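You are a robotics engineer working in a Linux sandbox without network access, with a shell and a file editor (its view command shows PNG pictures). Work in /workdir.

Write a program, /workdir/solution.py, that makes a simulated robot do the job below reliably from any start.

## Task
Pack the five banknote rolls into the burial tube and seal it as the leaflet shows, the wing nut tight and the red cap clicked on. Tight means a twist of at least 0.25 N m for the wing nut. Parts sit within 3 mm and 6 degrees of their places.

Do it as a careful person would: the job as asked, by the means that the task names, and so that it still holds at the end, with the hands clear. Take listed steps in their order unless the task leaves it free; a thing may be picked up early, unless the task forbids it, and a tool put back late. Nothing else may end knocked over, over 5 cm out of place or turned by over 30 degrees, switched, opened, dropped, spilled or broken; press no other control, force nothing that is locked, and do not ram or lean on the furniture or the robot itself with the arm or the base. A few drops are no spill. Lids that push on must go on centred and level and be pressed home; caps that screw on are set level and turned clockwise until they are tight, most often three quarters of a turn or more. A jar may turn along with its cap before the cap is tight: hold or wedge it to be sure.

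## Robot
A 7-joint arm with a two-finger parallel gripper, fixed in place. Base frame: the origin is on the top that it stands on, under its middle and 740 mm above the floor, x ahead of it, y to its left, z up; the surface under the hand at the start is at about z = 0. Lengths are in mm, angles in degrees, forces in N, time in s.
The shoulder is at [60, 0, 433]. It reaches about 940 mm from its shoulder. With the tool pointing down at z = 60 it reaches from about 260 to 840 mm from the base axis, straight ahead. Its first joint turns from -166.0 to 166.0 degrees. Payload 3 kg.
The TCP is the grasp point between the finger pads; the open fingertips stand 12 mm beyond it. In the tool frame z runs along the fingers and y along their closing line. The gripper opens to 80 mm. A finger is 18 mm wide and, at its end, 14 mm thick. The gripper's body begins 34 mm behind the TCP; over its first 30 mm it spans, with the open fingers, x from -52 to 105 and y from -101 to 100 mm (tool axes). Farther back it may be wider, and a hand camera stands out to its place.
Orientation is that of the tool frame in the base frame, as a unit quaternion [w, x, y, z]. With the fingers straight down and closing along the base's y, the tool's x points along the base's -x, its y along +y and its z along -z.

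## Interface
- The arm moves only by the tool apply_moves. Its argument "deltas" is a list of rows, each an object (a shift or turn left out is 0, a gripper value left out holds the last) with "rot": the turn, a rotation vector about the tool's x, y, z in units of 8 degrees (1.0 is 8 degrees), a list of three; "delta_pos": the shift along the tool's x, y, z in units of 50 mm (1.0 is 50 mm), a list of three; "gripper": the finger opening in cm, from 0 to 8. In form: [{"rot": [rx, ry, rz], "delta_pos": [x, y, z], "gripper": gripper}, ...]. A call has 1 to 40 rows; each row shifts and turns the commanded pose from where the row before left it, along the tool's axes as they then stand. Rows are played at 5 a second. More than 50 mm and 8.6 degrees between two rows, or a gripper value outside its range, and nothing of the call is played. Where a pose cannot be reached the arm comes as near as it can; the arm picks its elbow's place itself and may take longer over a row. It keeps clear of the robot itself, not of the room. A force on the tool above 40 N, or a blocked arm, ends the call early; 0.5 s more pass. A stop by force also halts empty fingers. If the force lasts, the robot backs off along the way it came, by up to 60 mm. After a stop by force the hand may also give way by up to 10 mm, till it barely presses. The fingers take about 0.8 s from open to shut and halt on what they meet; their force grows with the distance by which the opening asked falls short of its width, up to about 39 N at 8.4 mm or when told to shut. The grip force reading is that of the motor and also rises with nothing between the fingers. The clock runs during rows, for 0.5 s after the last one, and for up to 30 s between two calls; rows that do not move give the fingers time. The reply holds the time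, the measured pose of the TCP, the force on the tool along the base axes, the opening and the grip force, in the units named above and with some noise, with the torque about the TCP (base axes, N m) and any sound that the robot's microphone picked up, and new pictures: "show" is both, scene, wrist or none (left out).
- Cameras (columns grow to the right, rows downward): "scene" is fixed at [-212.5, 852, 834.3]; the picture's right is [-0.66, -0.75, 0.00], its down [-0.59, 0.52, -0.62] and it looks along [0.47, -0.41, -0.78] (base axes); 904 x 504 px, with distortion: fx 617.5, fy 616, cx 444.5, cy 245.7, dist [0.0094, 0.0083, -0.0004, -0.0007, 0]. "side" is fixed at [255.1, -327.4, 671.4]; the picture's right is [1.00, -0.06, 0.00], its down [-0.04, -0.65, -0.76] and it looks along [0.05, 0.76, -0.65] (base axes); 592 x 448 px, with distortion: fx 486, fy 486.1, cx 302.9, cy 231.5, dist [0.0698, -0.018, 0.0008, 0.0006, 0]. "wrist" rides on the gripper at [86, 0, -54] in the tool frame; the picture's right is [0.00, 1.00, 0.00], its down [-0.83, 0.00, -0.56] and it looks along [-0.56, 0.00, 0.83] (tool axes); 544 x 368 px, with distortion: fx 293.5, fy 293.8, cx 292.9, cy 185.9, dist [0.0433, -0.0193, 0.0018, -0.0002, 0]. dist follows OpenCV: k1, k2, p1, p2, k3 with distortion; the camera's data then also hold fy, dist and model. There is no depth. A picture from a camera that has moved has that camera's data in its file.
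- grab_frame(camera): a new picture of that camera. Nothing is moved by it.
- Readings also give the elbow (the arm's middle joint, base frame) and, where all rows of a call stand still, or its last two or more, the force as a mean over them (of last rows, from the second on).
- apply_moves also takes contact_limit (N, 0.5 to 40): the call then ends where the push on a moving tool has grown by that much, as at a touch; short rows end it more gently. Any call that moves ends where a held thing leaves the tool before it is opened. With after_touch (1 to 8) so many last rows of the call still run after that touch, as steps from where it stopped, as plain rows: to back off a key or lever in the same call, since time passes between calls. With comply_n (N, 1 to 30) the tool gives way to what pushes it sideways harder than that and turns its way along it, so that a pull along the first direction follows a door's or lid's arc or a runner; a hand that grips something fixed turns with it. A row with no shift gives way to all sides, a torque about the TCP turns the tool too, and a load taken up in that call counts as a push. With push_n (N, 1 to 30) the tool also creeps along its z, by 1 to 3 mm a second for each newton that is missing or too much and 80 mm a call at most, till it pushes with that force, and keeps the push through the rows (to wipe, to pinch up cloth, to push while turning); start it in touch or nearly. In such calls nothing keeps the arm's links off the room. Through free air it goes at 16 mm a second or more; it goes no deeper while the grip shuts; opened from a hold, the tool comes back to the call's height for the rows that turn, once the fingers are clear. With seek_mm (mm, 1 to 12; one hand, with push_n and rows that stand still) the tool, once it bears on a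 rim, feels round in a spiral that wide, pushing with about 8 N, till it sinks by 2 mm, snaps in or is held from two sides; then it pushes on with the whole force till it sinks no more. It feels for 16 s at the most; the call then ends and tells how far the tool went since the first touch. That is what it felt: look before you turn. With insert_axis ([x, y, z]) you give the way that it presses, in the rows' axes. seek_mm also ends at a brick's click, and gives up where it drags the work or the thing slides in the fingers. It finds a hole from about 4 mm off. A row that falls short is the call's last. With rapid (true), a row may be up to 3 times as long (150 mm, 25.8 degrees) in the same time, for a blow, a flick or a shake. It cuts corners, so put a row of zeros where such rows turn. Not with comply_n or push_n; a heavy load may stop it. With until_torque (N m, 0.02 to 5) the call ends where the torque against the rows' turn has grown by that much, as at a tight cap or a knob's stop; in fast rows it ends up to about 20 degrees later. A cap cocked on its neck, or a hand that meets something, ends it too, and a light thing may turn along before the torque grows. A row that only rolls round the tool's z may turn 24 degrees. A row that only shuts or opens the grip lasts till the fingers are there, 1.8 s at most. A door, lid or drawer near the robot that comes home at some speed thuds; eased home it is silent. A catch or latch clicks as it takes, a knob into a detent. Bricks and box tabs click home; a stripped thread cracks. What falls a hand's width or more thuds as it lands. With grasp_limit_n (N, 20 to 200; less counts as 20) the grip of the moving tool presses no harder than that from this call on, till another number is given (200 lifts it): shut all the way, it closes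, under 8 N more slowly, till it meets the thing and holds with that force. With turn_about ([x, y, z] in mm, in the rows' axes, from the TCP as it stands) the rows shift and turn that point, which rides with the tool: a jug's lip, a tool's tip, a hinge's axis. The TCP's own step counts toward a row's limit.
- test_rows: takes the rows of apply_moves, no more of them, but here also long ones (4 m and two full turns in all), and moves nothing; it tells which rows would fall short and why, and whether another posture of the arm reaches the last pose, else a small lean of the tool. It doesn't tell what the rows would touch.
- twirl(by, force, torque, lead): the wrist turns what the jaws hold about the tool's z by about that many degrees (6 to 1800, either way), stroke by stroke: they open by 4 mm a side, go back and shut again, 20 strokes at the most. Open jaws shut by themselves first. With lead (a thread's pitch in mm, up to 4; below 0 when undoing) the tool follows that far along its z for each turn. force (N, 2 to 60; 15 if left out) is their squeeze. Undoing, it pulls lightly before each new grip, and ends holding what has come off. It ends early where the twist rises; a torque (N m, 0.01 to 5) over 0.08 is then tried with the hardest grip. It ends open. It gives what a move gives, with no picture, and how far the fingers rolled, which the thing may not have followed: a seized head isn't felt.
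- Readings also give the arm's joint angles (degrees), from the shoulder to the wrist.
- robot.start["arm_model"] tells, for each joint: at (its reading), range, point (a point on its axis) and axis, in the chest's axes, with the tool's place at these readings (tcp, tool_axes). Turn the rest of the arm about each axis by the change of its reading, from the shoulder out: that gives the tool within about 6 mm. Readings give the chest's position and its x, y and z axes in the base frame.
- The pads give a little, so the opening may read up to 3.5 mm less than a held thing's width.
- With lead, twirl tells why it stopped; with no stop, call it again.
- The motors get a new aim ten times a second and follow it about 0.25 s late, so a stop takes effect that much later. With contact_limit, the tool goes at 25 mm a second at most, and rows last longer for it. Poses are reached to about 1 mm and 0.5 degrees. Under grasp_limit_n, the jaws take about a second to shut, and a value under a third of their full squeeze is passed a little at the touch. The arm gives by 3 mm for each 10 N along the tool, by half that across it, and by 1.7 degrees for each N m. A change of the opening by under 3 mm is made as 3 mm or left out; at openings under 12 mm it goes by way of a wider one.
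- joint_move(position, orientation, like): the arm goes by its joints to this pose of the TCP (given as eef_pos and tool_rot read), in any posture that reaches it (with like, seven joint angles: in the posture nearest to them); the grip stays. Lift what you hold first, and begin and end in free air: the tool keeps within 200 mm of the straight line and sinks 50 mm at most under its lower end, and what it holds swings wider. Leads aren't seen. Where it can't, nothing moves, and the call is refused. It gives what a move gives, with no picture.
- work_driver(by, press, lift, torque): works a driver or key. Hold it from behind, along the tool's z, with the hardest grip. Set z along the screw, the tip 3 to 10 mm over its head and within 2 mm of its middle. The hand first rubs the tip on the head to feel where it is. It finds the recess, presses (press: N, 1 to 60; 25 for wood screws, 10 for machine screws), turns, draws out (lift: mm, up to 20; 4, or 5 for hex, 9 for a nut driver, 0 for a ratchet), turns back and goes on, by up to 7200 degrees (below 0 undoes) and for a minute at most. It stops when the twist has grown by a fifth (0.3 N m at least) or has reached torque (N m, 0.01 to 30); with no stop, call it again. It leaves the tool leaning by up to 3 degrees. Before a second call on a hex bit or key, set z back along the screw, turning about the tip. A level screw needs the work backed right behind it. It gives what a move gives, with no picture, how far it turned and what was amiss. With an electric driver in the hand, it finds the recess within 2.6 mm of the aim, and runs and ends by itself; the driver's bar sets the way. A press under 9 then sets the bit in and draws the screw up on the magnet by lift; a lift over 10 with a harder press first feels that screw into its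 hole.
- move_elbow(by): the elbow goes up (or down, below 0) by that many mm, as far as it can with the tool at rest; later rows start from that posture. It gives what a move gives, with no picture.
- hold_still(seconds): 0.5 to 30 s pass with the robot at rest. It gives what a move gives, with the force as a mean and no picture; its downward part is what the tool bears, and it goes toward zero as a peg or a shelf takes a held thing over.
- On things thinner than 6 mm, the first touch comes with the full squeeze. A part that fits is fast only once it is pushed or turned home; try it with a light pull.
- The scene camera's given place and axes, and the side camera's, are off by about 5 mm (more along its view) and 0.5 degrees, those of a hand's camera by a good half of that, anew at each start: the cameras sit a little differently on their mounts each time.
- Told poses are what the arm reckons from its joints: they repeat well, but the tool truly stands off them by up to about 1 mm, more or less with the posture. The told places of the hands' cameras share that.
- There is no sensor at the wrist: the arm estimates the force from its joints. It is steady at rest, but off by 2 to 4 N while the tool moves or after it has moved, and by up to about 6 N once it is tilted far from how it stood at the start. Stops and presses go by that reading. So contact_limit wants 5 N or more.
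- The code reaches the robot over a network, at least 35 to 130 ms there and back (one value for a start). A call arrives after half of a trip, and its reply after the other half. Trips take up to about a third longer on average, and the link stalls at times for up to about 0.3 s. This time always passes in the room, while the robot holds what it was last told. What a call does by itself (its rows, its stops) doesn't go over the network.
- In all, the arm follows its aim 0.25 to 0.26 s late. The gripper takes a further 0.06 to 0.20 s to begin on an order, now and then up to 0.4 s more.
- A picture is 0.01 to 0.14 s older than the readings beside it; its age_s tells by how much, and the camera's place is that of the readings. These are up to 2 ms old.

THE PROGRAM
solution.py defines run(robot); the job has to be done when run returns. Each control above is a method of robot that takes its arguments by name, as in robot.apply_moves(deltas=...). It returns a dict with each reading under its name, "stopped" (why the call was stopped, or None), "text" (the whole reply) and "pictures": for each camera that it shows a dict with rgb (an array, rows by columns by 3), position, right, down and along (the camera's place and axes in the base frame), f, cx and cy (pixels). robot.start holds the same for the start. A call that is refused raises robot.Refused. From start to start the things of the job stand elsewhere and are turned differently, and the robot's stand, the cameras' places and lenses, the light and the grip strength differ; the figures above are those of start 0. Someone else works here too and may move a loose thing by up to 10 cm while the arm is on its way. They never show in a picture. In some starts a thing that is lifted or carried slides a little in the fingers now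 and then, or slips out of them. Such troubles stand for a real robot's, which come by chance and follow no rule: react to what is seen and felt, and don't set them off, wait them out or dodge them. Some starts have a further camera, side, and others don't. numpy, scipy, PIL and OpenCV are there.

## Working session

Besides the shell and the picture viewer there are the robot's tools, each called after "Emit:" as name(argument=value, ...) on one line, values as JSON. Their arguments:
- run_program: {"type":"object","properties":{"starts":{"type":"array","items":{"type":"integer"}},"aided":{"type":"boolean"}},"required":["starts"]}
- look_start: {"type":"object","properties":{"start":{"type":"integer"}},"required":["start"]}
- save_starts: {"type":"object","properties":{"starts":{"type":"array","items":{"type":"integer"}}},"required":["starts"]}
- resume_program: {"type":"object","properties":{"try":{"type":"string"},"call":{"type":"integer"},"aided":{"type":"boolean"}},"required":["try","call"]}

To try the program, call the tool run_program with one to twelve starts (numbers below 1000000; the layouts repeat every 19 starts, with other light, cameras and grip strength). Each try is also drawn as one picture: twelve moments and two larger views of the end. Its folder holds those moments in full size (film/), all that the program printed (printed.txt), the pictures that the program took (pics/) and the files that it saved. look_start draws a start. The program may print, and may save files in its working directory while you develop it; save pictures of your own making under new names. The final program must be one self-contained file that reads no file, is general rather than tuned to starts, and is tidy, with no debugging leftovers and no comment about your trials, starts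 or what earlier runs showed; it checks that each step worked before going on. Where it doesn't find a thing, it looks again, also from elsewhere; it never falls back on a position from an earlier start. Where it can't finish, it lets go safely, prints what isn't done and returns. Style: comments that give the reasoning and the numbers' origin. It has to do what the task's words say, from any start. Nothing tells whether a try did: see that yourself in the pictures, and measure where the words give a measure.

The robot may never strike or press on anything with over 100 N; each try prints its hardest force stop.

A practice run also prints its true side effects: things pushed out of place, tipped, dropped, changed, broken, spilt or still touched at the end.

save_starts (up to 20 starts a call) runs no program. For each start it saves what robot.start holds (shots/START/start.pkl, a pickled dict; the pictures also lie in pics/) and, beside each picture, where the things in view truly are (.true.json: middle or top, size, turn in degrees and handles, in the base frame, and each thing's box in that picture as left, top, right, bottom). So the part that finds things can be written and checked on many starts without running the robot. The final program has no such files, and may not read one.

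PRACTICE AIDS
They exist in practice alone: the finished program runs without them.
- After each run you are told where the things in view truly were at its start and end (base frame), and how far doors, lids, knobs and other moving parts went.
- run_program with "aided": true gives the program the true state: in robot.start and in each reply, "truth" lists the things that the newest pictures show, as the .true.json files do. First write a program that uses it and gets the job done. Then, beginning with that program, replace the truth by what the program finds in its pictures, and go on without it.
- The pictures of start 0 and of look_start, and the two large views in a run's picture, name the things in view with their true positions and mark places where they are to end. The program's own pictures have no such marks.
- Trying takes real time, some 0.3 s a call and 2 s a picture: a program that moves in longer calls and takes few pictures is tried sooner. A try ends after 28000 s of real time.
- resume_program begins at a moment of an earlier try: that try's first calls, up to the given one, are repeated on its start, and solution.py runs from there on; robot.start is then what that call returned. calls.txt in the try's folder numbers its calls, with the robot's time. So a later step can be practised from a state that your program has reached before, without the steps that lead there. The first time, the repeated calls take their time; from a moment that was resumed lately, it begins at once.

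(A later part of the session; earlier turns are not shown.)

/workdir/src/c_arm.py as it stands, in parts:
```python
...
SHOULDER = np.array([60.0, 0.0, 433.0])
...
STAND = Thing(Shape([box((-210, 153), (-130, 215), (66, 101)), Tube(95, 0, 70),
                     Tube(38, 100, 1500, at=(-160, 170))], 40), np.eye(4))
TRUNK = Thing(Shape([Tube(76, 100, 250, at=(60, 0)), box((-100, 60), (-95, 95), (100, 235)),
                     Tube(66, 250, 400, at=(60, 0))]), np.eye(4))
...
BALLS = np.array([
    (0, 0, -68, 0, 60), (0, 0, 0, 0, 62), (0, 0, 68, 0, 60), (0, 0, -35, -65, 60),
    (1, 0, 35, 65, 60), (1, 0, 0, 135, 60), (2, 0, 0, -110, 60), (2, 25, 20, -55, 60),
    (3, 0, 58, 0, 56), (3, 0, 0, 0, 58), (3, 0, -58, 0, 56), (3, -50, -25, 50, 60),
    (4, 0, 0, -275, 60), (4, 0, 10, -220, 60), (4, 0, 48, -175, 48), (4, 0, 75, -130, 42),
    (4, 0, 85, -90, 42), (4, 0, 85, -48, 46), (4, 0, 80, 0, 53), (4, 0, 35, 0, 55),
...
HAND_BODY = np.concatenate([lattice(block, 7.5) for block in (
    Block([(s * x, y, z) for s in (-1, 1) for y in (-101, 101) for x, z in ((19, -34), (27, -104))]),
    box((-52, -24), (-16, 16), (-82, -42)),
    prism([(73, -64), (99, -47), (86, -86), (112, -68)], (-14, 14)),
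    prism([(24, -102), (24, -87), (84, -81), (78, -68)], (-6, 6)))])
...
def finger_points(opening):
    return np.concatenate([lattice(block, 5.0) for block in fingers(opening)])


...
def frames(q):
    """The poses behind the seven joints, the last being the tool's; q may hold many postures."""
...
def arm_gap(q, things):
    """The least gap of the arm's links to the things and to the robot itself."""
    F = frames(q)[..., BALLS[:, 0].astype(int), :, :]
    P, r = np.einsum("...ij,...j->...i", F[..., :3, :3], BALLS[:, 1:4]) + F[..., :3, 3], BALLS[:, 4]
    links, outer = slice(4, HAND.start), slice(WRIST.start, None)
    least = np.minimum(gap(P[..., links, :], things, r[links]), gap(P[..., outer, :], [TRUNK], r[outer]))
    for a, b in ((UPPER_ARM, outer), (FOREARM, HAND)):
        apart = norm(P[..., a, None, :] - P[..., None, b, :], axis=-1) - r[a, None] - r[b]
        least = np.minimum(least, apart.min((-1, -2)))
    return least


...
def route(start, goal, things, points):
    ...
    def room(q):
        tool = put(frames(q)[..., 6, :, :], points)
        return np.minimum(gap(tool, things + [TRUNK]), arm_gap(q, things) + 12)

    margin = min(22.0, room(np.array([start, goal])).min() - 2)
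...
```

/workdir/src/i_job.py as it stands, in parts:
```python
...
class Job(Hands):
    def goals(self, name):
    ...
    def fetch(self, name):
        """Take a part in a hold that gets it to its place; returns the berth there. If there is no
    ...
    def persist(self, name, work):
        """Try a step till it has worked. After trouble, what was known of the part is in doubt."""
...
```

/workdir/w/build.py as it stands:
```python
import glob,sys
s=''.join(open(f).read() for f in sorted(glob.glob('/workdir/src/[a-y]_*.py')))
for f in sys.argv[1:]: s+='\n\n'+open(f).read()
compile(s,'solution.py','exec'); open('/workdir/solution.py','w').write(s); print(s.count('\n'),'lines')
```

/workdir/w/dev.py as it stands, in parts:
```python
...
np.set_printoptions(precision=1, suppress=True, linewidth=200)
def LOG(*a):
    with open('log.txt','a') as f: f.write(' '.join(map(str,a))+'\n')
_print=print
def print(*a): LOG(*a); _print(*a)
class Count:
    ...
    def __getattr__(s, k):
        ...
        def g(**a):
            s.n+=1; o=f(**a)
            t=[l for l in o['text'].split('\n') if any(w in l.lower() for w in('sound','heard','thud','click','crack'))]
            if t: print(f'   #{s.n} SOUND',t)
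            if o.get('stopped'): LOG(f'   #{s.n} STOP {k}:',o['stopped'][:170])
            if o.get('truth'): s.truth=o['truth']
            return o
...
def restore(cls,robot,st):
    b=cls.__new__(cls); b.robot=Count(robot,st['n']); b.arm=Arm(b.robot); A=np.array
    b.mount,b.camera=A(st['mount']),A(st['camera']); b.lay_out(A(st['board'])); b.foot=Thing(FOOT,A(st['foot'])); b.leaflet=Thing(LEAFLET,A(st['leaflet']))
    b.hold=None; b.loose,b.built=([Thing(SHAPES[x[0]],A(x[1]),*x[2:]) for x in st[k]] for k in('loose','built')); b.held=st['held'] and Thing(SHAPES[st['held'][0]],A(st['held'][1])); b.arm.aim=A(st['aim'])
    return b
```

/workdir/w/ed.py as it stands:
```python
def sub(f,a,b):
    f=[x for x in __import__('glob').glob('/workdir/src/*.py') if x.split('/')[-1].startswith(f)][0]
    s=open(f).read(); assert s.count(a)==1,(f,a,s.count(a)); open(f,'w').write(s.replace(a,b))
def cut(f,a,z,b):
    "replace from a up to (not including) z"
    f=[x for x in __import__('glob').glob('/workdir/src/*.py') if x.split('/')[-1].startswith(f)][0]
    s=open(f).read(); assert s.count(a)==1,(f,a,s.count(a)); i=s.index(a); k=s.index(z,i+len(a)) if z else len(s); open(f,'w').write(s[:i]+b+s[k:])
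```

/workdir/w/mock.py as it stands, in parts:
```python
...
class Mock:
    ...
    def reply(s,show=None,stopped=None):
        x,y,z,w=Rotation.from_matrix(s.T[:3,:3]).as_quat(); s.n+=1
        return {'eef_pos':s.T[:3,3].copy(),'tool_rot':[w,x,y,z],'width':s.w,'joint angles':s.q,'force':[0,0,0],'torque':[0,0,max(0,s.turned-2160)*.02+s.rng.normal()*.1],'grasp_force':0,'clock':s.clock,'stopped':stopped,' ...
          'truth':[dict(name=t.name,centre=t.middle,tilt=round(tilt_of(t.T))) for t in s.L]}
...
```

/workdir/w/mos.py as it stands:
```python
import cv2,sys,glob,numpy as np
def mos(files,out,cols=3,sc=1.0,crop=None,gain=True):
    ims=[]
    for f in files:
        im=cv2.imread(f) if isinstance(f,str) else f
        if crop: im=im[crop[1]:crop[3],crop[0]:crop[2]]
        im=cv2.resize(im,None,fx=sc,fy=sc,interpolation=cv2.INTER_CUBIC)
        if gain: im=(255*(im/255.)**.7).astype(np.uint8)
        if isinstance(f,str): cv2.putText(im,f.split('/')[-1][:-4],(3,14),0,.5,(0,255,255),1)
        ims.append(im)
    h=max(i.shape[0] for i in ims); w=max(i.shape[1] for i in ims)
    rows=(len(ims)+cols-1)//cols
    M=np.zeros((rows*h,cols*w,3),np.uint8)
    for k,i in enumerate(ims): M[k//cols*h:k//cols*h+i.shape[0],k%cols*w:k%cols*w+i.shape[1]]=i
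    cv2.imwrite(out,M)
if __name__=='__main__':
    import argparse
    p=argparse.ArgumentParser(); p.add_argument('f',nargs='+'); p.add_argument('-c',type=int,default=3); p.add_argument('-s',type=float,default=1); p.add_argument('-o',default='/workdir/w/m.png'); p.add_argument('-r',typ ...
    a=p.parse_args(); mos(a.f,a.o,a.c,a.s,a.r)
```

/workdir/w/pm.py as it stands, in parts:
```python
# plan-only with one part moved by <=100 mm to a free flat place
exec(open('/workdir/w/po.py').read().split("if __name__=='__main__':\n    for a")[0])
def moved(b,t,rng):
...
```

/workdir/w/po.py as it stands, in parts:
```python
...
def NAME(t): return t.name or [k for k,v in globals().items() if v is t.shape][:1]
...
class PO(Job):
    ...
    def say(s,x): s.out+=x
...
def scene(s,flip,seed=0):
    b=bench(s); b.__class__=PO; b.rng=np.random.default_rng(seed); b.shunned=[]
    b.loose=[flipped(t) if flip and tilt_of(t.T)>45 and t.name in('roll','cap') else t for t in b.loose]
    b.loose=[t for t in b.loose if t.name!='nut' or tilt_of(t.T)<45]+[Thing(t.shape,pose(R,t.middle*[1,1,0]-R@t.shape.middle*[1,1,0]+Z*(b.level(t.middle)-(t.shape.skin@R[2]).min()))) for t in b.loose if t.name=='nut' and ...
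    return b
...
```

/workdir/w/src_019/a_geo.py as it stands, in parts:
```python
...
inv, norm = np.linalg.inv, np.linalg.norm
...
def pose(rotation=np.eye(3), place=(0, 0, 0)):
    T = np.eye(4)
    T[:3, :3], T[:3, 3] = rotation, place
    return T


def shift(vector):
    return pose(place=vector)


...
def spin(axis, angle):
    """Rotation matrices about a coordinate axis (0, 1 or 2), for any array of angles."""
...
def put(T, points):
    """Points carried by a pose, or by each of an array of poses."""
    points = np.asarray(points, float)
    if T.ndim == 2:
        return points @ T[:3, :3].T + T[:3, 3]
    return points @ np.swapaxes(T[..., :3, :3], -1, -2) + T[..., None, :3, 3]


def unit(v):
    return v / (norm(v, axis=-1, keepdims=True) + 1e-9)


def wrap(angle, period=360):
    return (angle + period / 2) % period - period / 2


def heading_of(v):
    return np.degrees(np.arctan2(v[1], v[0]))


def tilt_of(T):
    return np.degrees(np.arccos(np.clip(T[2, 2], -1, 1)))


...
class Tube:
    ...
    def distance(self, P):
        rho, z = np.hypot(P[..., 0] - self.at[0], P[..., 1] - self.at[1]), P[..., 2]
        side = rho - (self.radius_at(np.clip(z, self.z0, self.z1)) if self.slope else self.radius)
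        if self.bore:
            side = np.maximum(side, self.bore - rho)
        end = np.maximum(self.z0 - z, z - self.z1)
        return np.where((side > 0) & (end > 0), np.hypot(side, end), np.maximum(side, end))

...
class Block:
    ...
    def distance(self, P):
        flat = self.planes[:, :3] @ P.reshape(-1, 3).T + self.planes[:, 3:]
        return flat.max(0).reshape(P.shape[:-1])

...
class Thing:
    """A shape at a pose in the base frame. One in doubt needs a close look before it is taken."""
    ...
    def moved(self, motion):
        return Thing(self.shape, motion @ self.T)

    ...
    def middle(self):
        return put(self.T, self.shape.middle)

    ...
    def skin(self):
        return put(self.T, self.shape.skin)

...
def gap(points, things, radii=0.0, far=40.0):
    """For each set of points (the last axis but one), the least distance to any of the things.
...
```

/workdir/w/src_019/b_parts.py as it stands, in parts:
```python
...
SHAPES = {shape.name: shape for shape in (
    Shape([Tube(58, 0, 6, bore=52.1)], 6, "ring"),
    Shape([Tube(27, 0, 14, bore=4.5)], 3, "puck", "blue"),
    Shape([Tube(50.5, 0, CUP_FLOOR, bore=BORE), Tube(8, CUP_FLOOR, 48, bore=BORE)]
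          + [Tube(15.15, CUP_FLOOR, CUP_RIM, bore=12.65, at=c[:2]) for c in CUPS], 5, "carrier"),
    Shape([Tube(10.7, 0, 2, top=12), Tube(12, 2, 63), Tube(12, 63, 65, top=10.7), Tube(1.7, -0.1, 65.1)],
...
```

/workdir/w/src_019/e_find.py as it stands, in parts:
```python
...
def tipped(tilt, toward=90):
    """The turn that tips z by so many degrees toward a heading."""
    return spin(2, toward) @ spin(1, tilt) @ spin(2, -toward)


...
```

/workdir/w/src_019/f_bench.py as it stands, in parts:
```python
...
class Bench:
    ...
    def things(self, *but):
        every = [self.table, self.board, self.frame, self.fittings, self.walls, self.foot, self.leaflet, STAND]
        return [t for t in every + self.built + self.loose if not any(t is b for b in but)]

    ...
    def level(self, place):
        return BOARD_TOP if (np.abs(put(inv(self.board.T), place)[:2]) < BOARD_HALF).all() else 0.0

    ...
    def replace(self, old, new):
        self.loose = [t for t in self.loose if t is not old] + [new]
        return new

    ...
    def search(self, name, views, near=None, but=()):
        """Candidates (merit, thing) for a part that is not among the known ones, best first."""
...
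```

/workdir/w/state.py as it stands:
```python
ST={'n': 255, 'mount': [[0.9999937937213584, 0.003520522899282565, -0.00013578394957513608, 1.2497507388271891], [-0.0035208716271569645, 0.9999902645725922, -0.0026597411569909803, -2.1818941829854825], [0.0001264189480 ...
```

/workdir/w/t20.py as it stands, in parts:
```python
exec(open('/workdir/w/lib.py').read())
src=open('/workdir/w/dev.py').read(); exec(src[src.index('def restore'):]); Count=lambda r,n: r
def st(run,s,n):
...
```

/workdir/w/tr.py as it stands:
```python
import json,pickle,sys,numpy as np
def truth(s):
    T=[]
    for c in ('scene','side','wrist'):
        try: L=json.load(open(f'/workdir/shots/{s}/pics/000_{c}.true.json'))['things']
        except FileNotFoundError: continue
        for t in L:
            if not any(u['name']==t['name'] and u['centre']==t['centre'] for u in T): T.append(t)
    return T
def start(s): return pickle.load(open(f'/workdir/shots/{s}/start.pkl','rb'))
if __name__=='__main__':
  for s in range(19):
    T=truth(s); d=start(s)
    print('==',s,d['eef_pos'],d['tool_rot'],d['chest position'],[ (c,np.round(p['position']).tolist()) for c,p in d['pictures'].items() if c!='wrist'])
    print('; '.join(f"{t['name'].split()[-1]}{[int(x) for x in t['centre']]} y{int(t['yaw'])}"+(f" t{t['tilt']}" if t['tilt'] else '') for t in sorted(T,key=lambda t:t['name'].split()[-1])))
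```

```bash
cd /workdir && cat w/emb.py w/state.py; cat w/po.py; cat w/t22.py | head -30; cat runs/020_start92/printed.txt; ls runs/020_start92 | head -50
```

```text
import sys,pickle,numpy as np
st=pickle.load(open(f'/workdir/runs/{sys.argv[1]}/state{int(sys.argv[2]):03d}.pkl','rb'))
def c(x): return x.tolist() if isinstance(x,np.ndarray) else [c(y) for y in x] if isinstance(x,(list,tuple)) else x
open('/workdir/w/state.py','w').write('ST='+repr({k:c(v) for k,v in st.items()})+'\n')
ST={'n': 255, 'mount': [[0.9999937937213584, 0.003520522899282565, -0.00013578394957513608, 1.2497507388271891], [-0.0035208716271569645, 0.9999902645725922, -0.0026597411569909803, -2.1818941829854825], [0.0001264189480110008, 0.002660202727751728, 0.9999964536635603, 1.1969687946311558], [0.0, 0.0, 0.0, 1.0]], 'camera': [[0.0002240327392139226, -0.8268446228586226, -0.5624303685427325, 85.40000000000003], [0.9999999658772617, 0.00026081301695985907, 1.4901206252406191e-05, 0.19999999999998863], [0.0001343681789856841, -0.5624303526894269, 0.826844653075074, -54.400000000000034], [0.0, 0.0, 0.0, 1.0]], 'board': [[0.9999997110350863, -0.000496502904263158, -0.0005756862076416457, 317.89624673314995], [0.0004963827284712002, 0.9999998549874194, -0.00020887634337339562, -0.34124554870507107], [0.0005757898318710198, 0.00020859052232496874, 0.9999998124780141, -0.08089157076283668], [0.0, 0.0, 0.0, 1.0]], 'foot': [[0.9999997110350863, -0.000496502904263158, -0.0005756862076416457, 347.6795080855757], [0.0004963827284712002, 0.9999998549874194, -0.00020887634337339562, -0.21500050324978462], [0.0005757898318710198, 0.00020859052232496874, 0.9999998124780141, 7.936380624017407], [0.0, 0.0, 0.0, 1.0]], 'leaflet': [[0.9999306646756478, -0.011761682374495925, -0.0005732966413320767, 485.81063650953166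], [0.011761560584676025, 0.9999308072650408, -0.0002153483167503779, 12.360527949194456], [0.0005757898318710197, 0.00020859052232496868, 0.9999998124780141, 0.018790710962550833], [0.0, 0.0, 0.0, 1.0]], 'loose': [['cap', [[-0.9879676884551069, -0.1546284264581994, 0.0031458384786356695, 479.653642724853], [-0.0031080023035335346, -0.000486437472750737, -0.9999950518378906, -253.41438545854186], [0.15462919158539787, -0.987972577104064, -1.000092361710741e-09, 7.390554007275424], [0.0, 0.0, 0.0, 1.0]]]], 'built': [['ring', [[0.9395204392241313, -0.3424849474632273, 0.0023248744494256076, 348.6428060971206], [0.34248819110654616, 0.9395214069657041, -0.001168249009990056, -0.4920315723198182], [-0.0017841616129325524, 0.001893835867722618, 0.9999966150707935, 17.841760700335566], [0.0, 0.0, 0.0, 1.0]]], ['puck', [[0.9395223193650215, -0.3424866753540058, -0.0008298312661501634, 347.1210370687223], [0.3424864460603807, 0.9395226805434721, -0.00040866776062203447, -0.7410051012514605], [0.000919608558231992, 9.974652113576797e-05, 0.9999995721852739, 31.898580610866727], [0.0, 0.0, 0.0, 1.0]]], ['carrier', [[0.9999906668787737, 0.00346872971653925, -0.0025756687480061654, 347.10327386658196], [-0.003473637600321939, 0.9999921553156564, -0.0019034571100662464, -0.07293897423281742], [0.0025690459644560197, 0.0019123862846793375, 0.9999948713776143, 45.67145315118484], [0.0, 0.0, 0.0, 1.0]]], ['roll', [[-0.0034688645222501193, 0.9999912452271239, 0.0023401811966093987, 319.1880872409628], [-0.9999936889539794, -0.003467057929553884, -0.0007756039745760156, -20.750920906780127], [-0.0007674836405650794, -0.0023428568927288907, 0.9999969609906034, 49.539368346430116], [0.0, 0.0, 0.0, 1.0]]], ['roll', [[0.0034618924759402384, -0.9999936837572486, 0.0008048267473795719, 318.8421394052028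], [0.9999475972942412, 0.003453976724894289, -0.00963704883550529, 20.918051284978823], [0.009634208112712412, 0.0008381469991342453, 0.9999532386785142, 49.61372494724268], [0.0, 0.0, 0.0, 1.0]]], ['roll', [[0.9385004313671836, 0.3452670660679742, -0.00275561470892848, 358.3033923964366], [-0.3452774485764638, 0.9384839221376235, -0.005604586845667796, -34.12937385132848], [0.0006510208432084448, 0.006211358788252668, 0.9999804974067575, 49.699796188581544], [0.0, 0.0, 0.0, 1.0]]], ['roll', [[0.9408545119205275, -0.3387606359600297, -0.00583257428091304, 356.5942435023549], [0.33874247903339333, 0.9408710810192378, -0.003891246587133696, 32.89178094236228], [0.006805901637342362, 0.0016853562374371963, 0.9999754193365236, 49.64654657118191], [0.0, 0.0, 0.0, 1.0]]], ['roll', [[0.9854045302198472, -0.17022887858366803, -0.00020178788347572727, 382.397542297461], [0.17022881717606853, 0.9854045187556595, -0.0002902046937678864, 0.31169098520116145], [0.00024824391178694785, 0.0002516189072054042, 0.9999999375314413, 49.73007656885045], [0.0, 0.0, 0.0, 1.0]]], ['pipe', [[0.9398614035738772, 0.34155363308833797, 0.001287554386425785, 347.55940801720317], [-0.34155200377141864, 0.9398619358280866, -0.001330526666384909, -0.8120525928915118], [-0.0016645695749347637, 0.0008107438795125864, 0.9999982859497768, 23.45317709740384], [0.0, 0.0, 0.0, 1.0]]], ['lid', [[0.9848930658601999, 0.17315418926405718, 0.001809851044365588, 347.6453050755901], [-0.17316300172120278, 0.9848641421435972, 0.0075628271604575815, -1.873943196492074], [-0.0004729221907035835, -0.007761975268144457, 0.9999697635851487, 123.84737025206917], [0.0, 0.0, 0.0, 1.0]]], ['washer', [[0.9848909000613565, 0.17315926908648221, -0.002404684130188474, 347.1294051501416], [-0.17315933618110452, 0.9848938070793362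, 0.00018185183663739558, -0.4021894546179355], [0.002399847838918754, 0.00023728928864505755, 0.9999970922078439, 155.38274490919557], [0.0, 0.0, 0.0, 1.0]]]], 'held': ['nut', [[-0.9998832666833717, -0.001471079501583415, 0.01520818633794296, 0.2839195942030103], [-0.0015456817819438466, 0.9999868257499895, -0.004894812998377638, 0.36077218255991284], [-0.015200785322427947, -0.004917748627181029, -0.9998723677920205, 13.459362255464612], [0.0, 0.0, 0.0, 1.0]]], 'aim': [[0.002888670171479762, 0.9999599907178465, -0.008465964103672053, 347.3], [0.999895975866401, -0.002768642325019383, 0.014155284025894008, -0.3], [0.014131278456601934, -0.008505973385825512, -0.9998639684406782, 186.1], [0.0, 0.0, 0.0, 1.0]]}
# plan-only harness
exec(open('/workdir/w/t9.py').read().split("if __name__")[0])
def LEAN(h): return round(float(np.degrees(np.arctan2(h.T[2,0],-h.T[2,2]))))
def NAME(t): return t.name or [k for k,v in globals().items() if v is t.shape][:1]
def blame(tool,op,things):
    return [(NAME(t),round(float(gap(put(tool,HAND_BODY),[t])),1),round(float(gap(put(tool,finger_points(op)),[t])),1)) for t in things if room(tool[None],op,[t])[0]<5]
class PO(Job):
    out=''; jitter=0
    def say(s,x): s.out+=x
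    def goto(s,q): s.arm.q=q; s.arm.tool=s.arm.aim=frames(q)[6]
    def travel(s,q):
        t0=time.time(); r=route(s.arm.q,q,s.things()+[LOW_LAYER],s.body()); s.goto(q)
        if len(r)>2 or time.time()-t0>3: s.say(f'[route {len(r)} {time.time()-t0:.0f}s]')
    def find(s,name):
        return [t for t in s.loose if t.name==name]
    def trace(s,what,hold=None,take=0,leave=0,**d):
        if hold: s.say(f" {'RE' if what=='restage' else ''}{LEAN(hold)}{'e' if hold.width in (65,23) or hold.width>45 and s.part in ('nut','roll') else ''}{'' if hold in HOLDS[s.part] else '*'} c{take:.0f}/{leave:.0f}")
    def take(s,thing,hold,berth):
        s.hold=hold; s.arm.width=80; s.travel(berth.q); s.loose.remove(thing); s.arm.width=hold.width
        s.held=Thing(thing.shape,inv(hold.T)).moved(about(Z*PAD,pose(turn(s.rng.normal(0,[.3,1,.3])*s.jitter)[:3,:3],s.rng.normal(0,[1,.3,1])*s.jitter)))
    def deliver(s,berth):
        s.travel(berth.q); g=berth.goal; seat=g.T@berth.turned_by@inv(s.held.T); depth=g.depth or g.fall[1]
        way=[raised(seat,max(berth.top[2,3]-seat[2,3],depth+12)),raised(seat,depth+8)]
        if room(np.array(between(*way,10,10)),s.arm.width,s.things()).min()<-1: raise Trouble('no room bring')
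        (lift,),(clear,)=lowest_lift(seat[None],s.hold.width+8,s.things(),g.fall)
        if clear<-1 and g.depth: raise Trouble(f'no room lower {blame(raised(seat,lift),s.hold.width+8,s.things())}')
        if lift>1: s.say(f' f{lift:.0f}')
        sh=s.held.shape; s.held=None; s.arm.width=80; return Thing(sh,g.T@berth.turned_by)
    def confirm(s,t): s.built.append(t); return True
    def back_off(s): pass
    def tighten(s,a):
        s.built[-1]=Thing(SHAPES['nut'],s.foot.T@shift(Z*NUT_DOWN)); s.hover(put(s.built[-1].T@shift(Z*7.5)@HOLDS['nut'][0].T,Z*12),(240,120,0),[0]); s.say(f' h{strain(s.arm.q):.0f}'); return True
    def click_cap(s,a):
        T=s.hover(put(s.built[-1].T,Z*23),[0],(0,4,8,12)); s.say(f' h{strain(s.arm.q):.0f} l{180-tilt_of(T):.0f}'); return True
def scene(s,flip,seed=0):
    b=bench(s); b.__class__=PO; b.rng=np.random.default_rng(seed); b.shunned=[]
    b.loose=[flipped(t) if flip and tilt_of(t.T)>45 and t.name in('roll','cap') else t for t in b.loose]
    b.loose=[t for t in b.loose if t.name!='nut' or tilt_of(t.T)<45]+[Thing(t.shape,pose(R,t.middle*[1,1,0]-R@t.shape.middle*[1,1,0]+Z*(b.level(t.middle)-(t.shape.skin@R[2]).min()))) for t in b.loose if t.name=='nut' and tilt_of(t.T)>=45 for R in [spin(2,heading_of(t.T[:,2])+180*flip-90)@tipped(126)]]
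    return b
def play(b,only=None):
    global print
    _p=print; print=lambda x: b.say(' !'+x.split(': ',1)[-1].replace('the hand finds no way to put the','NOWAY').replace(' in its place.',''))
    try:
        for what,name,work in b.steps():
            b.part=name; t0=time.time()
            if not any(t.name==name for t in b.loose) and what.startswith('put') or only and name not in only:
                if what.startswith('put'):
                    b.built.append(Thing(SHAPES[name],b.goals(name)[0].T)); b.loose=[t for t in b.loose if t is not ([x for x in b.loose if x.name==name]+[0])[0]]
                continue
            b.say('; '+name+'L'*any(t.name==name and tilt_of(t.T)>45 for t in b.loose))
            try: b.persist(name,work)
            except Trouble as e:
                b.say(' FAIL'); b.held=None
                if what.startswith('put'): b.built.append(Thing(SHAPES[name],b.goals(name)[0].T)); b.loose=[t for t in b.loose if t is not ([x for x in b.loose if x.name==name]+[0])[0]]
            if time.time()-t0>10: b.say(f' ({time.time()-t0:.0f}s)')
    finally: print=_p
    return b.out
if __name__=='__main__':
    for a in sys.argv[1:]:
        s=int(a.rstrip('f')); b=scene(s,a.endswith('f')); b.jitter=float(os.environ.get('J',0)); t0=time.time(); print(a,play(b),f'T{time.time()-t0:.0f}',flush=True)
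exec(open('/workdir/w/t20.py').read().split("if __name__")[0])
exec(open('/workdir/w/t18.py').read().split('\n',1)[1].split('if __name__')[0])
if __name__=='__main__':
  for s,d,V,k,b in sets():
    if s==7:
        W=[v for v in V if 'nut' in str(v.tag)]; r=b.search('nut',W,np.array(true_of(d,'nut')[0]['centre'])); print([(round(m,2),err(d,t)) for m,t in r[:2]])
  b=st(16,4,264)
  for k in(269,275):
    th=Thing(SHAPES['nut'],pv(16,4,k).d['found']); b.loose=[t for t in b.loose if t.name!='nut']+[th]
    print(k,plan(b,[th],b.goals('nut')))
    for h in nut_holds(th,b.things(th)):
        a=best_berth(th.shape,h,[Goal(th.T)],b.things(th),b.arm.q,th); l=best_berth(th.shape,h,b.goals('nut'),b.things(th),b.arm.q); print('   ',LEAN(h),round(h.width),round(h.cost),a and round(a.cost),l and round(l.cost),round(room((th.T@h.T)[None],h.width+14,b.things(th))[0],1),end=';')
    print()
Trouble with the puck: the hand did not arrive (None).
Trouble with the pipe: the pipe is not between the fingers.
   #432 SOUND ['heard: snap']
The tube is packed and sealed.
calls.txt
film
film.png
log.txt
p018_relocated.pkl
p020_relocated.pkl
p026_inhand.pkl
p026_stack.pkl
p028_inhand.pkl
p028_stack.pkl
p033_placed.pkl
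p033_stack.pkl
p045_examined.pkl
p050_examined.pkl
p054_relocated.pkl
p056_relocated.pkl
p063_inhand.pkl
p063_stack.pkl
p065_inhand.pkl
p065_stack.pkl
p070_placed.pkl
p070_stack.pkl
p074_relocated.pkl
p076_relocated.pkl
p082_inhand.pkl
p082_stack.pkl
p084_inhand.pkl
p084_stack.pkl
p089_placed.pkl
p089_stack.pkl
p092_relocated.pkl
p094_relocated.pkl
p100_inhand.pkl
p100_stack.pkl
p102_cups.pkl
p102_inhand.pkl
p102_stack.pkl
p106_cups.pkl
p106_stack.pkl
p109_placed.pkl
p109_stack.pkl
p111_relocated.pkl
p113_relocated.pkl
p120_cups.pkl
p120_inhand.pkl
p120_stack.pkl
p122_cups.pkl
p122_inhand.pkl
p122_stack.pkl
p126_cups.pkl
```

```bash
cd /workdir && python3 - <<'E'
s=open('w/dev.py').read()
s=s.replace("            s.n+=1; o=f(**a)\n","""            try: o=f(**a)
            except s.Refused as e: LOG(f'   #{s.n}+ REFUSED {k}',str(e)[:300],np.array(a.get('like',0)),np.array(a.get('position',0))); raise
            s.n+=1
            if k=='joint_move' and (np.abs(np.array(o['joint angles'])-a['like']).max()>4 or os.environ.get('JM') or JM): LOG(f'   #{s.n} JM asked',np.array(a['like']),'got',np.array(o['joint angles']))
""").replace("def LOG(","JM=0\ndef LOG(")
open('w/dev.py','w').write(s)
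E
python3 w/emb.py 020_start92 33
cat > w/r1.py <<'E'
JM=1
def run(robot):
    b=restore(Job,robot,ST); b.shunned=[]; LOG('q',b.arm.q)
    try: b.fetch('puck')
    except Trouble as e: print(e, b.arm.reply['text'])
E
python3 w/build.py w/dev.py w/state.py w/r1.py
```

```text
2183 lines
```

Emit:
resume_program(try="020_start92", call=33, aided=true)

```text
start 92: the program ran to its end; ended at 91 s after 9 calls; force stops 0; side effects: none; picture: runs/021_start92/film.png
truly, at the start (base frame, mm): seal ring middle [388.0, 110.0, 17.0], turned -90.0 degrees; drying puck middle [218.0, 20.0, 15.0], turned -90.0 degrees; roll carrier middle [240.0, 120.0, 32.0], turned -90.0 degrees; orange banknote roll middle [461.0, 275.0, 41.0], turned 17.0 degrees; orange banknote roll middle [465.0, 229.0, 41.0], turned 133.0 degrees; orange banknote roll middle [331.0, 333.0, 12.0], turned 179.0 degrees; orange banknote roll middle [283.0, 338.0, 12.0], turned 178.0 degrees; orange banknote roll middle [206.0, 341.0, 12.0], turned 177.0 degrees; drain pipe middle [366.0, -183.0, 63.0], turned -90.0 degrees; tube lid middle [240.0, -225.0, 24.0], turned -90.0 degrees; sealing washer middle [197.0, -411.0, 9.0], turned 156.0 degrees; wing nut middle [223.0, -356.0, 19.0], turned 15.0 degrees; rod cap middle [435.0, -395.0, 16.0], turned 26.0 degrees; burial tube leaflet middle [583.0, -50.0, 133.0], turned -90.0 degrees; tube foot middle [348.0, -50.0, 101.0], turned -90.0 degrees; green parts board middle [318.0, -50.0, 8.0], turned -90.0 degrees
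truly, at the end (base frame, mm): seal ring middle [348.0, -50.0, 21.0], turned -161.0 degrees; drying puck middle [218.0, 20.0, 15.0], turned -90.0 degrees; roll carrier middle [240.0, 120.0, 32.0], turned -90.0 degrees; orange banknote roll middle [461.0, 275.0, 41.0], turned 17.0 degrees; orange banknote roll middle [465.0, 229.0, 41.0], turned 133.0 degrees; orange banknote roll middle [331.0, 333.0, 12.0], turned 179.0 degrees; orange banknote roll middle [206.0, 341.0, 12.0], turned 177.0 degrees; drain pipe middle [366.0, -183.0, 63.0], turned -90.0 degrees; tube lid middle [240.0, -225.0, 24.0], turned -90.0 degrees; sealing washer middle [197.0, -411.0, 9.0], turned 156.0 degrees; wing nut middle [223.0, -356.0, 19.0], turned 15.0 degrees; rod cap middle [436.0, -395.0, 15.0], turned 10.0 degrees; green parts board middle [318.0, -50.0, 8.0], turned -90.0 degrees; tube foot middle [348.0, -50.0, 101.0], turned -90.0 degrees; burial tube leaflet middle [583.0, -50.0, 133.0], turned -90.0 degrees
the hand did not arrive (None) clock: 91.4
eef_pos: [167.0, 48.3, 177.9]
tool_rot: [-0.539, -0.151, 0.829, 0.012]
force: [0.3, -2.4, 3.3]
torque: [0.27, 0.07, -0.29]
width: 79.8
grasp_force: 0.0
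joint angles: [62.0, 18.8, -40.3, 161.4, 18.8, 72.6, -22.8]
elbow: [183.0, 118.2, 712.0]
out of reach, approached as far as the arm can: row 1 (row 1: the arm would meet the robot's body; short by 14.0 mm and 3.0 degrees)
joints allow a turn about the tool's z of: [0.0, -40.0]
chest position: [0.0, 0.0, 432.8]
chest axes: [[1.0, 0.0, 0.0], [0.0, 1.0, 0.0], [0.0, 0.0, 1.0]]
```

```bash
cd /workdir && cat runs/021_start92/log.txt | cut -c1-520; grep -n "would meet\|robot's body" -r runs/*/log.txt runs/*/printed.txt | head; ls w | tr '\n' ' '
```

```text
q [  2.4   2.5   1.2 148.2  -4.2  72.3  -3.7]
#33 83s plan puck p[339.4   5.4 239.4] w79.8 g0.0 F[ 0.5 -0.8 -0.1] take=82.91 leave=58.87 lean=38 w=54.0
   #34 JM asked [ 31.8   6.8 -18.7 154.2   8.2  77.1 -13.2] got [ 30.3   6.7 -17.3 154.2   8.1  77.1 -13. ]
   #34+ REFUSED joint_move it found no way there; nothing moved [100.8  32.9 -69.3 165.9  33.2  72.1 -36. ] [168.8  23.6 176.5]
   #35 JM asked [ 65.6  19.8 -43.3 160.   20.7  74.6 -24.5] got [ 61.9  18.7 -40.3 160.2  19.2  74.  -23.3]
   #35+ REFUSED joint_move it found no way there; nothing moved [100.8  32.9 -69.3 165.9  33.2  72.1 -36. ] [168.8  23.6 176.5]
   #35+ REFUSED joint_move it found no way there; nothing moved [ 81.4  25.8 -54.8 163.   26.2  73.  -29.6] [159.7  36.8 174.3]
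   #35+ REFUSED joint_move it found no way there; nothing moved [ 71.6  22.2 -47.6 161.6  22.7  73.5 -26.5] [163.6  45.8 176.4]
   #36+ REFUSED joint_move it found no way there; nothing moved [ 81.4  25.8 -54.8 163.   26.2  73.  -29.6] [159.7  36.8 174.3]
the hand did not arrive (None) clock: 91.4
eef_pos: [167.0, 48.3, 177.9]
tool_rot: [-0.539, -0.151, 0.829, 0.012]
force: [0.3, -2.4, 3.3]
torque: [0.27, 0.07, -0.29]
width: 79.8
grasp_force: 0.0
joint angles: [62.0, 18.8, -40.3, 161.4, 18.8, 72.6, -22.8]
elbow: [183.0, 118.2, 712.0]
out of reach, approached as far as the arm can: row 1 (row 1: the arm would meet the robot's body; short by 14.0 mm and 3.0 degrees)
joints allow a turn about the tool's z of: [0.0, -40.0]
chest position: [0.0, 0.0, 432.8]
chest axes: [[1.0, 0.0, 0.0], [0.0, 1.0, 0.0], [0.0, 0.0, 1.0]]
runs/021_start92/log.txt:19:out of reach, approached as far as the arm can: row 1 (row 1: the arm would meet the robot's body; short by 14.0 mm and 3.0 degrees)
runs/021_start92/printed.txt:10:out of reach, approached as far as the arm can: row 1 (row 1: the arm would meet the robot's body; short by 14.0 mm and 3.0 degrees)
base.py build.py cam.py d1.py d2.py d3.py dev.py drops.py e1.py e2.py e3.py e4.py e5.py ed.py emb.py kin.py l0.png l1.png l2.png l3.png lib.py m.png m2.png meas.py mk mock.py mos.py o1.txt o2.txt odd.pkl pm.py po.py r1.py sc0.png sc12.png sc16.png sc4.png sc8.png sets.pkl src_017 src_019 state.py t1.py t10.py t11.py t12.py t13.py t14.py t15.py t16.py t17.py t18.py t19.py t2.py t20.py t21.py t22.py t23.py t24.py t25.py t26.py t27.py t28.py t29.py t3.py t30.py t31.py t32.py t33.py t34.py t35.py t36.py t37.py t38.py t39.py t4.py t40.py t41.py t42.py t43.py t44.py t45.py t5.py t6.py t7.py t8.py t9.py tr.py 
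```

```bash
cd /workdir && export OMP_NUM_THREADS=1 OPENBLAS_NUM_THREADS=1 && cat > w/t46.py <<'E'
exec(open('/workdir/w/lib.py').read())
for q in ([62.0, 18.8, -40.3, 161.4, 18.8, 72.6, -22.8],[71.6,22.2,-47.6,161.6,22.7,73.5,-26.5],[81.4,25.8,-54.8,163.,26.2,73.,-29.6],[100.8,32.9,-69.3,165.9,33.2,72.1,-36.]):
    q=np.array(q); F=frames(q); T=F[6]
    print(T[:3,3],T[:3,2],T[:3,1],'tilt',180-tilt_of(T))
    for nm,P in(('body',HAND_BODY),('fing',finger_points(80))):
        print('  ',nm,[round(float(gap(put(T,P),[t],far=100)),1) for t in(TRUNK,STAND)])
    Fb=F[BALLS[:,0].astype(int)]; P=np.einsum('...ij,...j->...i',Fb[:,:3,:3],BALLS[:,1:4])+Fb[:,:3,3]; r=BALLS[:,4]
    print('   trunk',(TRUNK.shape.distance(P)-r)[17:].round())
    ap=norm(P[:8,None]-P[None,17:],axis=-1)-r[:8,None]-r[17:]; print('   upper',ap.min(0).round(),arm_gap(q,[]))
E
python3 w/t46.py; ls runs/021_start92/film; grep -l "REFUSED\|did not arrive" runs/*/log.txt
```

```text
[166.94  48.16 177.93] [-0.9  -0.14 -0.42] [-0.23  0.95  0.18] tilt 65.28084370657044
   body [49.8, 63.6]
   fing [26.4, 54.0]
   trunk [189. 181. 159. 148. 165. 216. 183. 147. 113. 122. 134. 138. 148.  67.  60.  79.  46.  87.  40.  27.]
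   upper [179. 174. 148. 129. 158. 217. 191. 166. 143. 150. 177. 176. 185. 131. 123. 136.  54. 174. 137. 134.] 26.65542571461141
[164.12  45.85 176.43] [-0.9  -0.15 -0.42] [-0.24  0.95  0.18] tilt 65.14861851357358
   body [46.4, 61.0]
   fing [23.7, 52.8]
   trunk [191. 181. 158. 146. 162. 212. 179. 144. 109. 119. 131. 134. 144.  65.  56.  75.  43.  84.  36.  24.]
   upper [173. 171. 142. 120. 152. 210. 185. 160. 138. 146. 173. 169. 178. 129. 118. 131.  49. 170. 133. 132.] 23.970149458945855
[160.26  36.97 174.12] [-0.88 -0.17 -0.44] [-0.26  0.95  0.15] tilt 63.68340249798804
   body [38.1, 57.9]
   fing [20.7, 51.9]
   trunk [183. 174. 151. 137. 154. 205. 172. 136. 102. 114. 127. 125. 134.  62.  49.  66.  34.  77.  27.  21.]
   upper [162. 162. 129. 106. 141. 196. 173. 149. 128. 139. 167. 158. 167. 125. 111. 121.  40. 163. 128. 130.] 20.866205156065746
[168.76  23.41 176.55] [-0.81 -0.22 -0.54] [-0.32  0.94  0.09] tilt 57.042693154177826
   body [30.2, 66.8]
   fing [23.3, 56.5]
   trunk [167. 167. 141. 124. 147. 201. 168. 133.  99. 116. 132. 118. 125.  71.  50.  58.  28.  82.  23.  32.]
   upper [140. 140. 105.  80. 115. 170. 153. 133. 114. 132. 159. 140. 147. 123. 102. 106.  30. 155. 120. 131.] 23.022383709560202
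00_0s.png
01_6s.png
02_11s.png
03_17s.png
04_22s.png
05_55s.png
06_55s.png
07_61s.png
08_67s.png
09_79s.png
10_87s.png
11_91s.png
runs/011_start11/log.txt
runs/018_start38/log.txt
runs/018_start45/log.txt
runs/018_start54/log.txt
runs/019_start58/log.txt
runs/019_start60/log.txt
runs/019_start67/log.txt
runs/019_start68/log.txt
runs/019_start69/log.txt
runs/019_start75/log.txt
runs/020_start77/log.txt
runs/020_start80/log.txt
runs/020_start83/log.txt
runs/020_start92/log.txt
runs/021_start92/log.txt
```

```bash
cd /workdir && grep -h "did not arrive" runs/*/log.txt | cut -c1-110 | sort | uniq -c; python3 - <<'E'
import glob,re
# smallest TCP distance from the trunk axis reached in logs
best=[]
for f in glob.glob('/workdir/runs/*/log.txt'):
    for l in open(f):
        m=re.search(r' p\[([^\]]*)\]',l)
        if m:
            p=[float(x) for x in m.group(1).split()]; best.append((((p[0]-60)**2+p[1]**2)**.5,p,f[14:26],l[:30]))
for b in sorted(best)[:12]: print(b)
E
```

```text
      1 TROUBLE the hand did not arrive (None)
      4 Trouble with the cap: the hand did not arrive (None).
      2 Trouble with the carrier: the hand did not arrive (stopped in row 7: the held thing left the tool; the command
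      1 Trouble with the lid: the hand did not arrive (stopped in row 6: the held thing left the tool; the commanded p
      1 Trouble with the lid: the hand did not arrive (stopped in row 7: the held thing left the tool; the commanded p
      1 Trouble with the nut: the hand did not arrive (stopped in row 7: the held thing left the tool; the commanded p
      2 Trouble with the puck: the hand did not arrive (None).
      1 Trouble with the ring: the hand did not arrive (stopped in row 7: the held thing left the tool; the commanded 
      2 Trouble with the roll: the hand did not arrive (stopped in row 6: the held thing left the tool; the commanded 
      3 Trouble with the roll: the hand did not arrive (stopped in row 7: the held thing left the tool; the commanded 
      1 Trouble with the washer: the hand did not arrive (stopped in row 7: the held thing left the tool; the commande
      1 the hand did not arrive (None) clock: 91.4
(164.61743528557355, [223.1, 22.3, 25.1], '020_start92/', '#59 124s gripped p[223.1  22.3')
(164.69781419314586, [224.4, 9.9, 24.1], '019_start69/', '#57 138s gripped p[224.4   9.9')
(170.30411034381993, [215.7, 69.0, 21.8], '011_start11/', '#42 107s gripped p[215.7  69. ')
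(171.2321523546323, [223.8, -49.9, 22.0], '016_start4/l', '#43 104s gripped p[223.8 -49.9')
(172.01081361356327, [224.4, -50.6, 23.5], '018_start42/', '#41 124s gripped p[224.4 -50.6')
(172.143312388254, [224.6, -50.4, 23.5], '020_start80/', '#41 114s gripped p[224.6 -50.4')
(172.71945460775402, [232.4, 10.5, 22.0], '017_start22/', '#41 102s gripped p[232.4  10.5')
(174.23504239962753, [233.9, 10.8, 23.4], '019_start60/', '#42 109s gripped p[233.9  10.8')
(174.59819586696767, [234.3, 10.2, 23.5], '020_start79/', '#42 111s gripped p[234.3  10.2')
(174.90354484686694, [234.6, 10.3, 23.3], '018_start41/', '#42 108s gripped p[234.6  10.3')
(177.42344828122356, [221.8, 72.8, 28.1], '020_start88/', '#41 95s gripped p[221.8  72.8 ')
(177.6855931132291, [222.4, 72.1, 28.1], '011_start12/', '#41 93s gripped p[222.4  72.1 ')
```

```bash
cd /workdir && grep -B2 -A3 "did not arrive (None)" runs/01[1-9]*/log.txt runs/020*/log.txt | cut -c1-200
```

```text
runs/011_start11/log.txt-#160 346s stack None d[ 0.1  0.2 -0.6] r[ 0.1 -0.   0.1] 
runs/011_start11/log.txt-#160 346s cups carrier d[-0.8  0.1 -0.6] r[ 0.1 -0.  -2. ] E[ 2.2  0.2 -0.6] t0/0 
runs/011_start11/log.txt:TROUBLE the hand did not arrive (None)
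runs/011_start11/log.txt-#165 354s examined roll d[-121.   -26.5   -0.1] r[  0.6  -0.2 -47.9] E[24.8  6.  20.6] t0/90 merit=0.32
runs/011_start11/log.txt-#169 362s examined roll d[-147.1  -32.5  -19.5] r[-20.8 -85.5  45.8] E[-1.4  0.   1.2] t85/90 merit=0.59
runs/011_start11/log.txt-TROUBLE the hand finds no way to take the roll
--
runs/018_start38/log.txt-#401 837s pressed p[348.6 400.3 220.2] w0.0 g0.5 F[-4.1 -7.4 26.3] 
runs/018_start38/log.txt-#401 837s cap p[348.6 400.3 220.2] w0.0 g0.5 F[-4.1 -7.4 26.3] off[ 0.4  0.6 -0.3] clicked=True
runs/018_start38/log.txt:Trouble with the cap: the hand did not arrive (None).
runs/018_start38/log.txt-#406 843s stack None d[ 0.8 -0.3  0.3] r[-0.1 -0.  -0. ] 
runs/018_start38/log.txt-   #409 STOP apply_moves: stopped in row 9: the force on the tool changed by as much as was asked; the commanded pose now lies on the row's line, as far along as the tool got
runs/018_start38/log.txt-#409 850s touched p[348.8 399.8 220.4] w0.0 g24.9 F[ 0.6 -0.1 -0.4] off[ 0.4  0.1 -0.4] 
runs/018_start38/log.txt-#410 853s pressed p[349.3 400.1 220.2] w0.0 g25.2 F[-4.5 -9.  29.6] 
runs/018_start38/log.txt-#410 853s cap p[349.3 400.1 220.2] w0.0 g25.2 F[-4.5 -9.  29.6] off[ 0.9  0.4 -0.6] clicked=True
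runs/018_start38/log.txt:Trouble with the cap: the hand did not arrive (None).
runs/018_start38/log.txt-#415 859s stack None d[ 1.  -0.2  0.2] r[-0.1 -0.  -0.1] 
runs/018_start38/log.txt-#418 866s touched p[348.9 399.9 220.5] w0.0 g15.7 F[-0.9 -2.   4.6] off[ 0.2  0.  -0.1] 
runs/018_start38/log.txt-   #419 STOP apply_moves: stopped in row 13: the force on the tool passed its limit at 42 N (the readings are from after the stop); the commanded pose is now the measured one
--
runs/018_start45/log.txt-#424 927s pressed p[347.7 399.9 219.5] w0.0 g19.0 F[-3.6 -7.1 26.9] 
runs/018_start45/log.txt-#424 927s cap p[347.7 399.9 219.5] w0.0 g19.0 F[-3.6 -7.1 26.9] off[ 0.5  0.4 -1.3] clicked=True
runs/018_start45/log.txt:Trouble with the cap: the hand did not arrive (None).
runs/018_start45/log.txt-#429 933s stack None d[-0.  0.  0.] r[-0.1 -0.  -0. ] 
runs/018_start45/log.txt-   #432 STOP apply_moves: stopped in row 9: the force on the tool changed by as much as was asked; the commanded pose now lies on the row's line, as far along as the tool got
runs/018_start45/log.txt-#432 939s touched p[347.  400.1 219.8] w0.0 g18.6 F[-0.9  0.3  3.6] off[-0.3  0.5 -0.5] 
runs/018_start45/log.txt-#433 942s pressed p[347.3 400.4 219.6] w0.0 g19.4 F[-8.4 -6.9 33.8] 
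runs/018_start45/log.txt-#433 942s cap p[347.3 400.4 219.6] w0.0 g19.4 F[-8.4 -6.9 33.8] off[ 0.   0.8 -0.7] clicked=True
runs/018_start45/log.txt:Trouble with the cap: the hand did not arrive (None).
runs/018_start45/log.txt-#438 948s stack None d[-0.1  0.1 -0. ] r[-0.1  0.  -0.1] 
runs/018_start45/log.txt-#441 954s touched p[347.6 399.6 219.9] w0.0 g18.7 F[-1.5 -0.8  6.8] off[ 0.4 -0.1 -0.3] 
runs/018_start45/log.txt-   #442 STOP apply_moves: stopped in row 13: the force on the tool passed its limit at 44 N (the readings are from after the stop); the commanded pose is now the measured one
--
runs/018_start54/log.txt-== ring at call 33
runs/018_start54/log.txt-#33 83s plan puck p[341.4   4.  240. ] w80.0 g0.0 F[ 0.8 -1.3 -1.6] take=84.74 leave=58.9 lean=38 w=54.0
runs/018_start54/log.txt:Trouble with the puck: the hand did not arrive (None).
runs/018_start54/log.txt-#48 98s examined puck d[-0.1  0.  -0. ] r[ 0.  -0.   0.3] E[ 0.1 -0.3  0. ] t0/0 merit=0.54
runs/018_start54/log.txt-#53 108s examined puck d[-0.3  0.  -0. ] r[-0. -0. -0.] E[-0.1 -0.4  0. ] t0/0 merit=0.55
runs/018_start54/log.txt-#53 108s plan puck p[245.  120.  159.2] w80.0 g0.1 F[ 0.6 -0.5 -0.8] take=96.07 leave=60.22 lean=38 w=54.0
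--
runs/020_start92/log.txt-== ring at call 33
runs/020_start92/log.txt-#33 83s plan puck p[339.4   5.7 239.4] w79.8 g0.1 F[ 0.5 -0.8 -0.1] take=82.91 leave=58.87 lean=38 w=54.0
runs/020_start92/log.txt:Trouble with the puck: the hand did not arrive (None).
runs/020_start92/log.txt-#45 98s examined puck d[ 0.2 -0.3 -0. ] r[ 0. -0.  0.] E[ 0.2 -0.9  0. ] t0/0 merit=0.57
runs/020_start92/log.txt-#50 107s examined puck d[ 0.2 -0.3 -0. ] r[-0.  -0.  -0.1] E[ 0.1 -0.8  0. ] t0/0 merit=0.59
runs/020_start92/log.txt-#50 107s plan puck p[245.  119.5 158.5] w79.8 g0.0 F[ 2.9 -2.5  0.6] take=96.35 leave=60.16 lean=38 w=54.0
```

```bash
cd /workdir && export OMP_NUM_THREADS=1 OPENBLAS_NUM_THREADS=1 && python3 - <<'E'
exec(open('w/ed.py').read())
sub('c','''        tool = put(frames(q)[..., 6, :, :], points)
        return np.minimum(gap(tool, things + [TRUNK]), arm_gap(q, things) + 12)
''','''        tool = put(frames(q)[..., 6, :, :], points)     # the robot refuses to come within 26 mm of its trunk
        return np.min([gap(tool, things), gap(tool, [TRUNK]) - 8, arm_gap(q, things) + 12], axis=0)
''')
E
cat > w/pr.py <<'E'
# plan-only: a roll is dropped near its place and rolls till it stops or meets something
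exec(open('/workdir/w/po.py').read().split("if __name__=='__main__':\n    for a")[0])
def rest(b,x,floors):
    x=raised_thing(x,60-x.skin[:,2].min())
    for step in (2,.25):
        while gap(x.skin,floors)>step*.99 : x=raised_thing(x,-step)
    return x
def raised_thing(x,h): return x.moved(shift(Z*h))
def dropped(b,t,rng):
    oth=b.things(t,b.table,b.board); 
    def clear(x): return gap(x.skin,oth)>.2 and gap(x.skin,[b.board])>-.1 and gap(np.concatenate([o.skin for o in oth if o is not b.walls]),[x])>.2
    for _ in range(300):
        R=spin(2,rng.uniform(0,360))@tipped(90); p=t.middle*[1,1,0]+rng.normal(size=3)*[35,35,0]
        x=Thing(t.shape,pose(R,p-R@t.shape.middle+Z*(12+b.level(p))))
        if not clear(x): continue
        d=unit(np.cross(Z,x.T[:3,2]))*rng.choice([-1,1]); why='free'
        for k in range(int(rng.exponential(60))):
            y=x.moved(shift(d)); y=raised_thing(y,min(0,12+b.level(y.middle)-y.middle[2]))
            if y.middle[2]<x.middle[2]-1 and gap(y.skin,[b.board])<0: y=x.moved(shift(d))
            if not clear(y): why='touch'; break
            x=y
        if abs(x.middle[2]-12-b.level(x.middle))<1: return x,why
k=int(sys.argv[1]); rng=np.random.default_rng(k)
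for rep in range(int(sys.argv[2])):
  for s in range(19):
    b=scene(s,rng.random()<.5)
    for nm in ['ring','puck','carrier']+['roll']*rng.integers(0,4):
        T=[t for t in b.loose if t.name==nm]
        if nm=='roll' and len(T)<2: break
        b.built.append(Thing(SHAPES[nm],b.goals(nm)[0].T))
        if T: b.loose.remove(T[rng.integers(len(T))])
    T=[t for t in b.loose if t.name=='roll']
    if not T: continue
    t=T[rng.integers(len(T))]; x,why=dropped(b,t,rng); b.replace(t,x); t0=time.time(); b.part='roll'
    _p=print; print=lambda m: b.say(' !'+m.split(': ',1)[-1].replace('the hand finds no way to put the','NOWAY').replace(' in its place.',''))
    try:
        for _ in T: b.persist('roll',partial(b.add,'roll')); b.say(';')
    except Trouble: b.say(' FAIL')
    except Exception as e: b.say(' CRASH '+repr(e))
    print=_p
    near=[(NAME(o) if o is not STAND else 'stand') for o in b.things(x,b.table,b.board) if gap(x.skin,[o])<8 and o not in b.built]
    print(s,why,put(inv(b.board.T),x.middle).round(),f'r{norm(x.middle-SHOULDER):.0f} h{wrap(heading_of(x.T[:,2])-b.heading):.0f}',near,b.out.replace(' !NOWAY roll'*7,' NOWAY'),f'T{time.time()-t0:.0f}',flush=True)
E
(timeout 560 python3 w/pr.py 1 3 > w/o1.txt 2>&1 &); timeout 560 python3 w/pr.py 2 3 > w/o2.txt 2>&1; sleep 5; cat w/o1.txt w/o2.txt | wc -l; cat w/o1.txt w/o2.txt | grep -v "^[0-9]* [ft]" | head; cat w/o1.txt w/o2.txt | grep "FAIL\|CRASH\|!" | cut -c1-200
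```

```text
38
2 free [271. 272.  12.] r712 h-87 []  24 c11/14; 24 c12/15; CRASH AttributeError("type object 'R' has no attribute 'Refused'") T17
```

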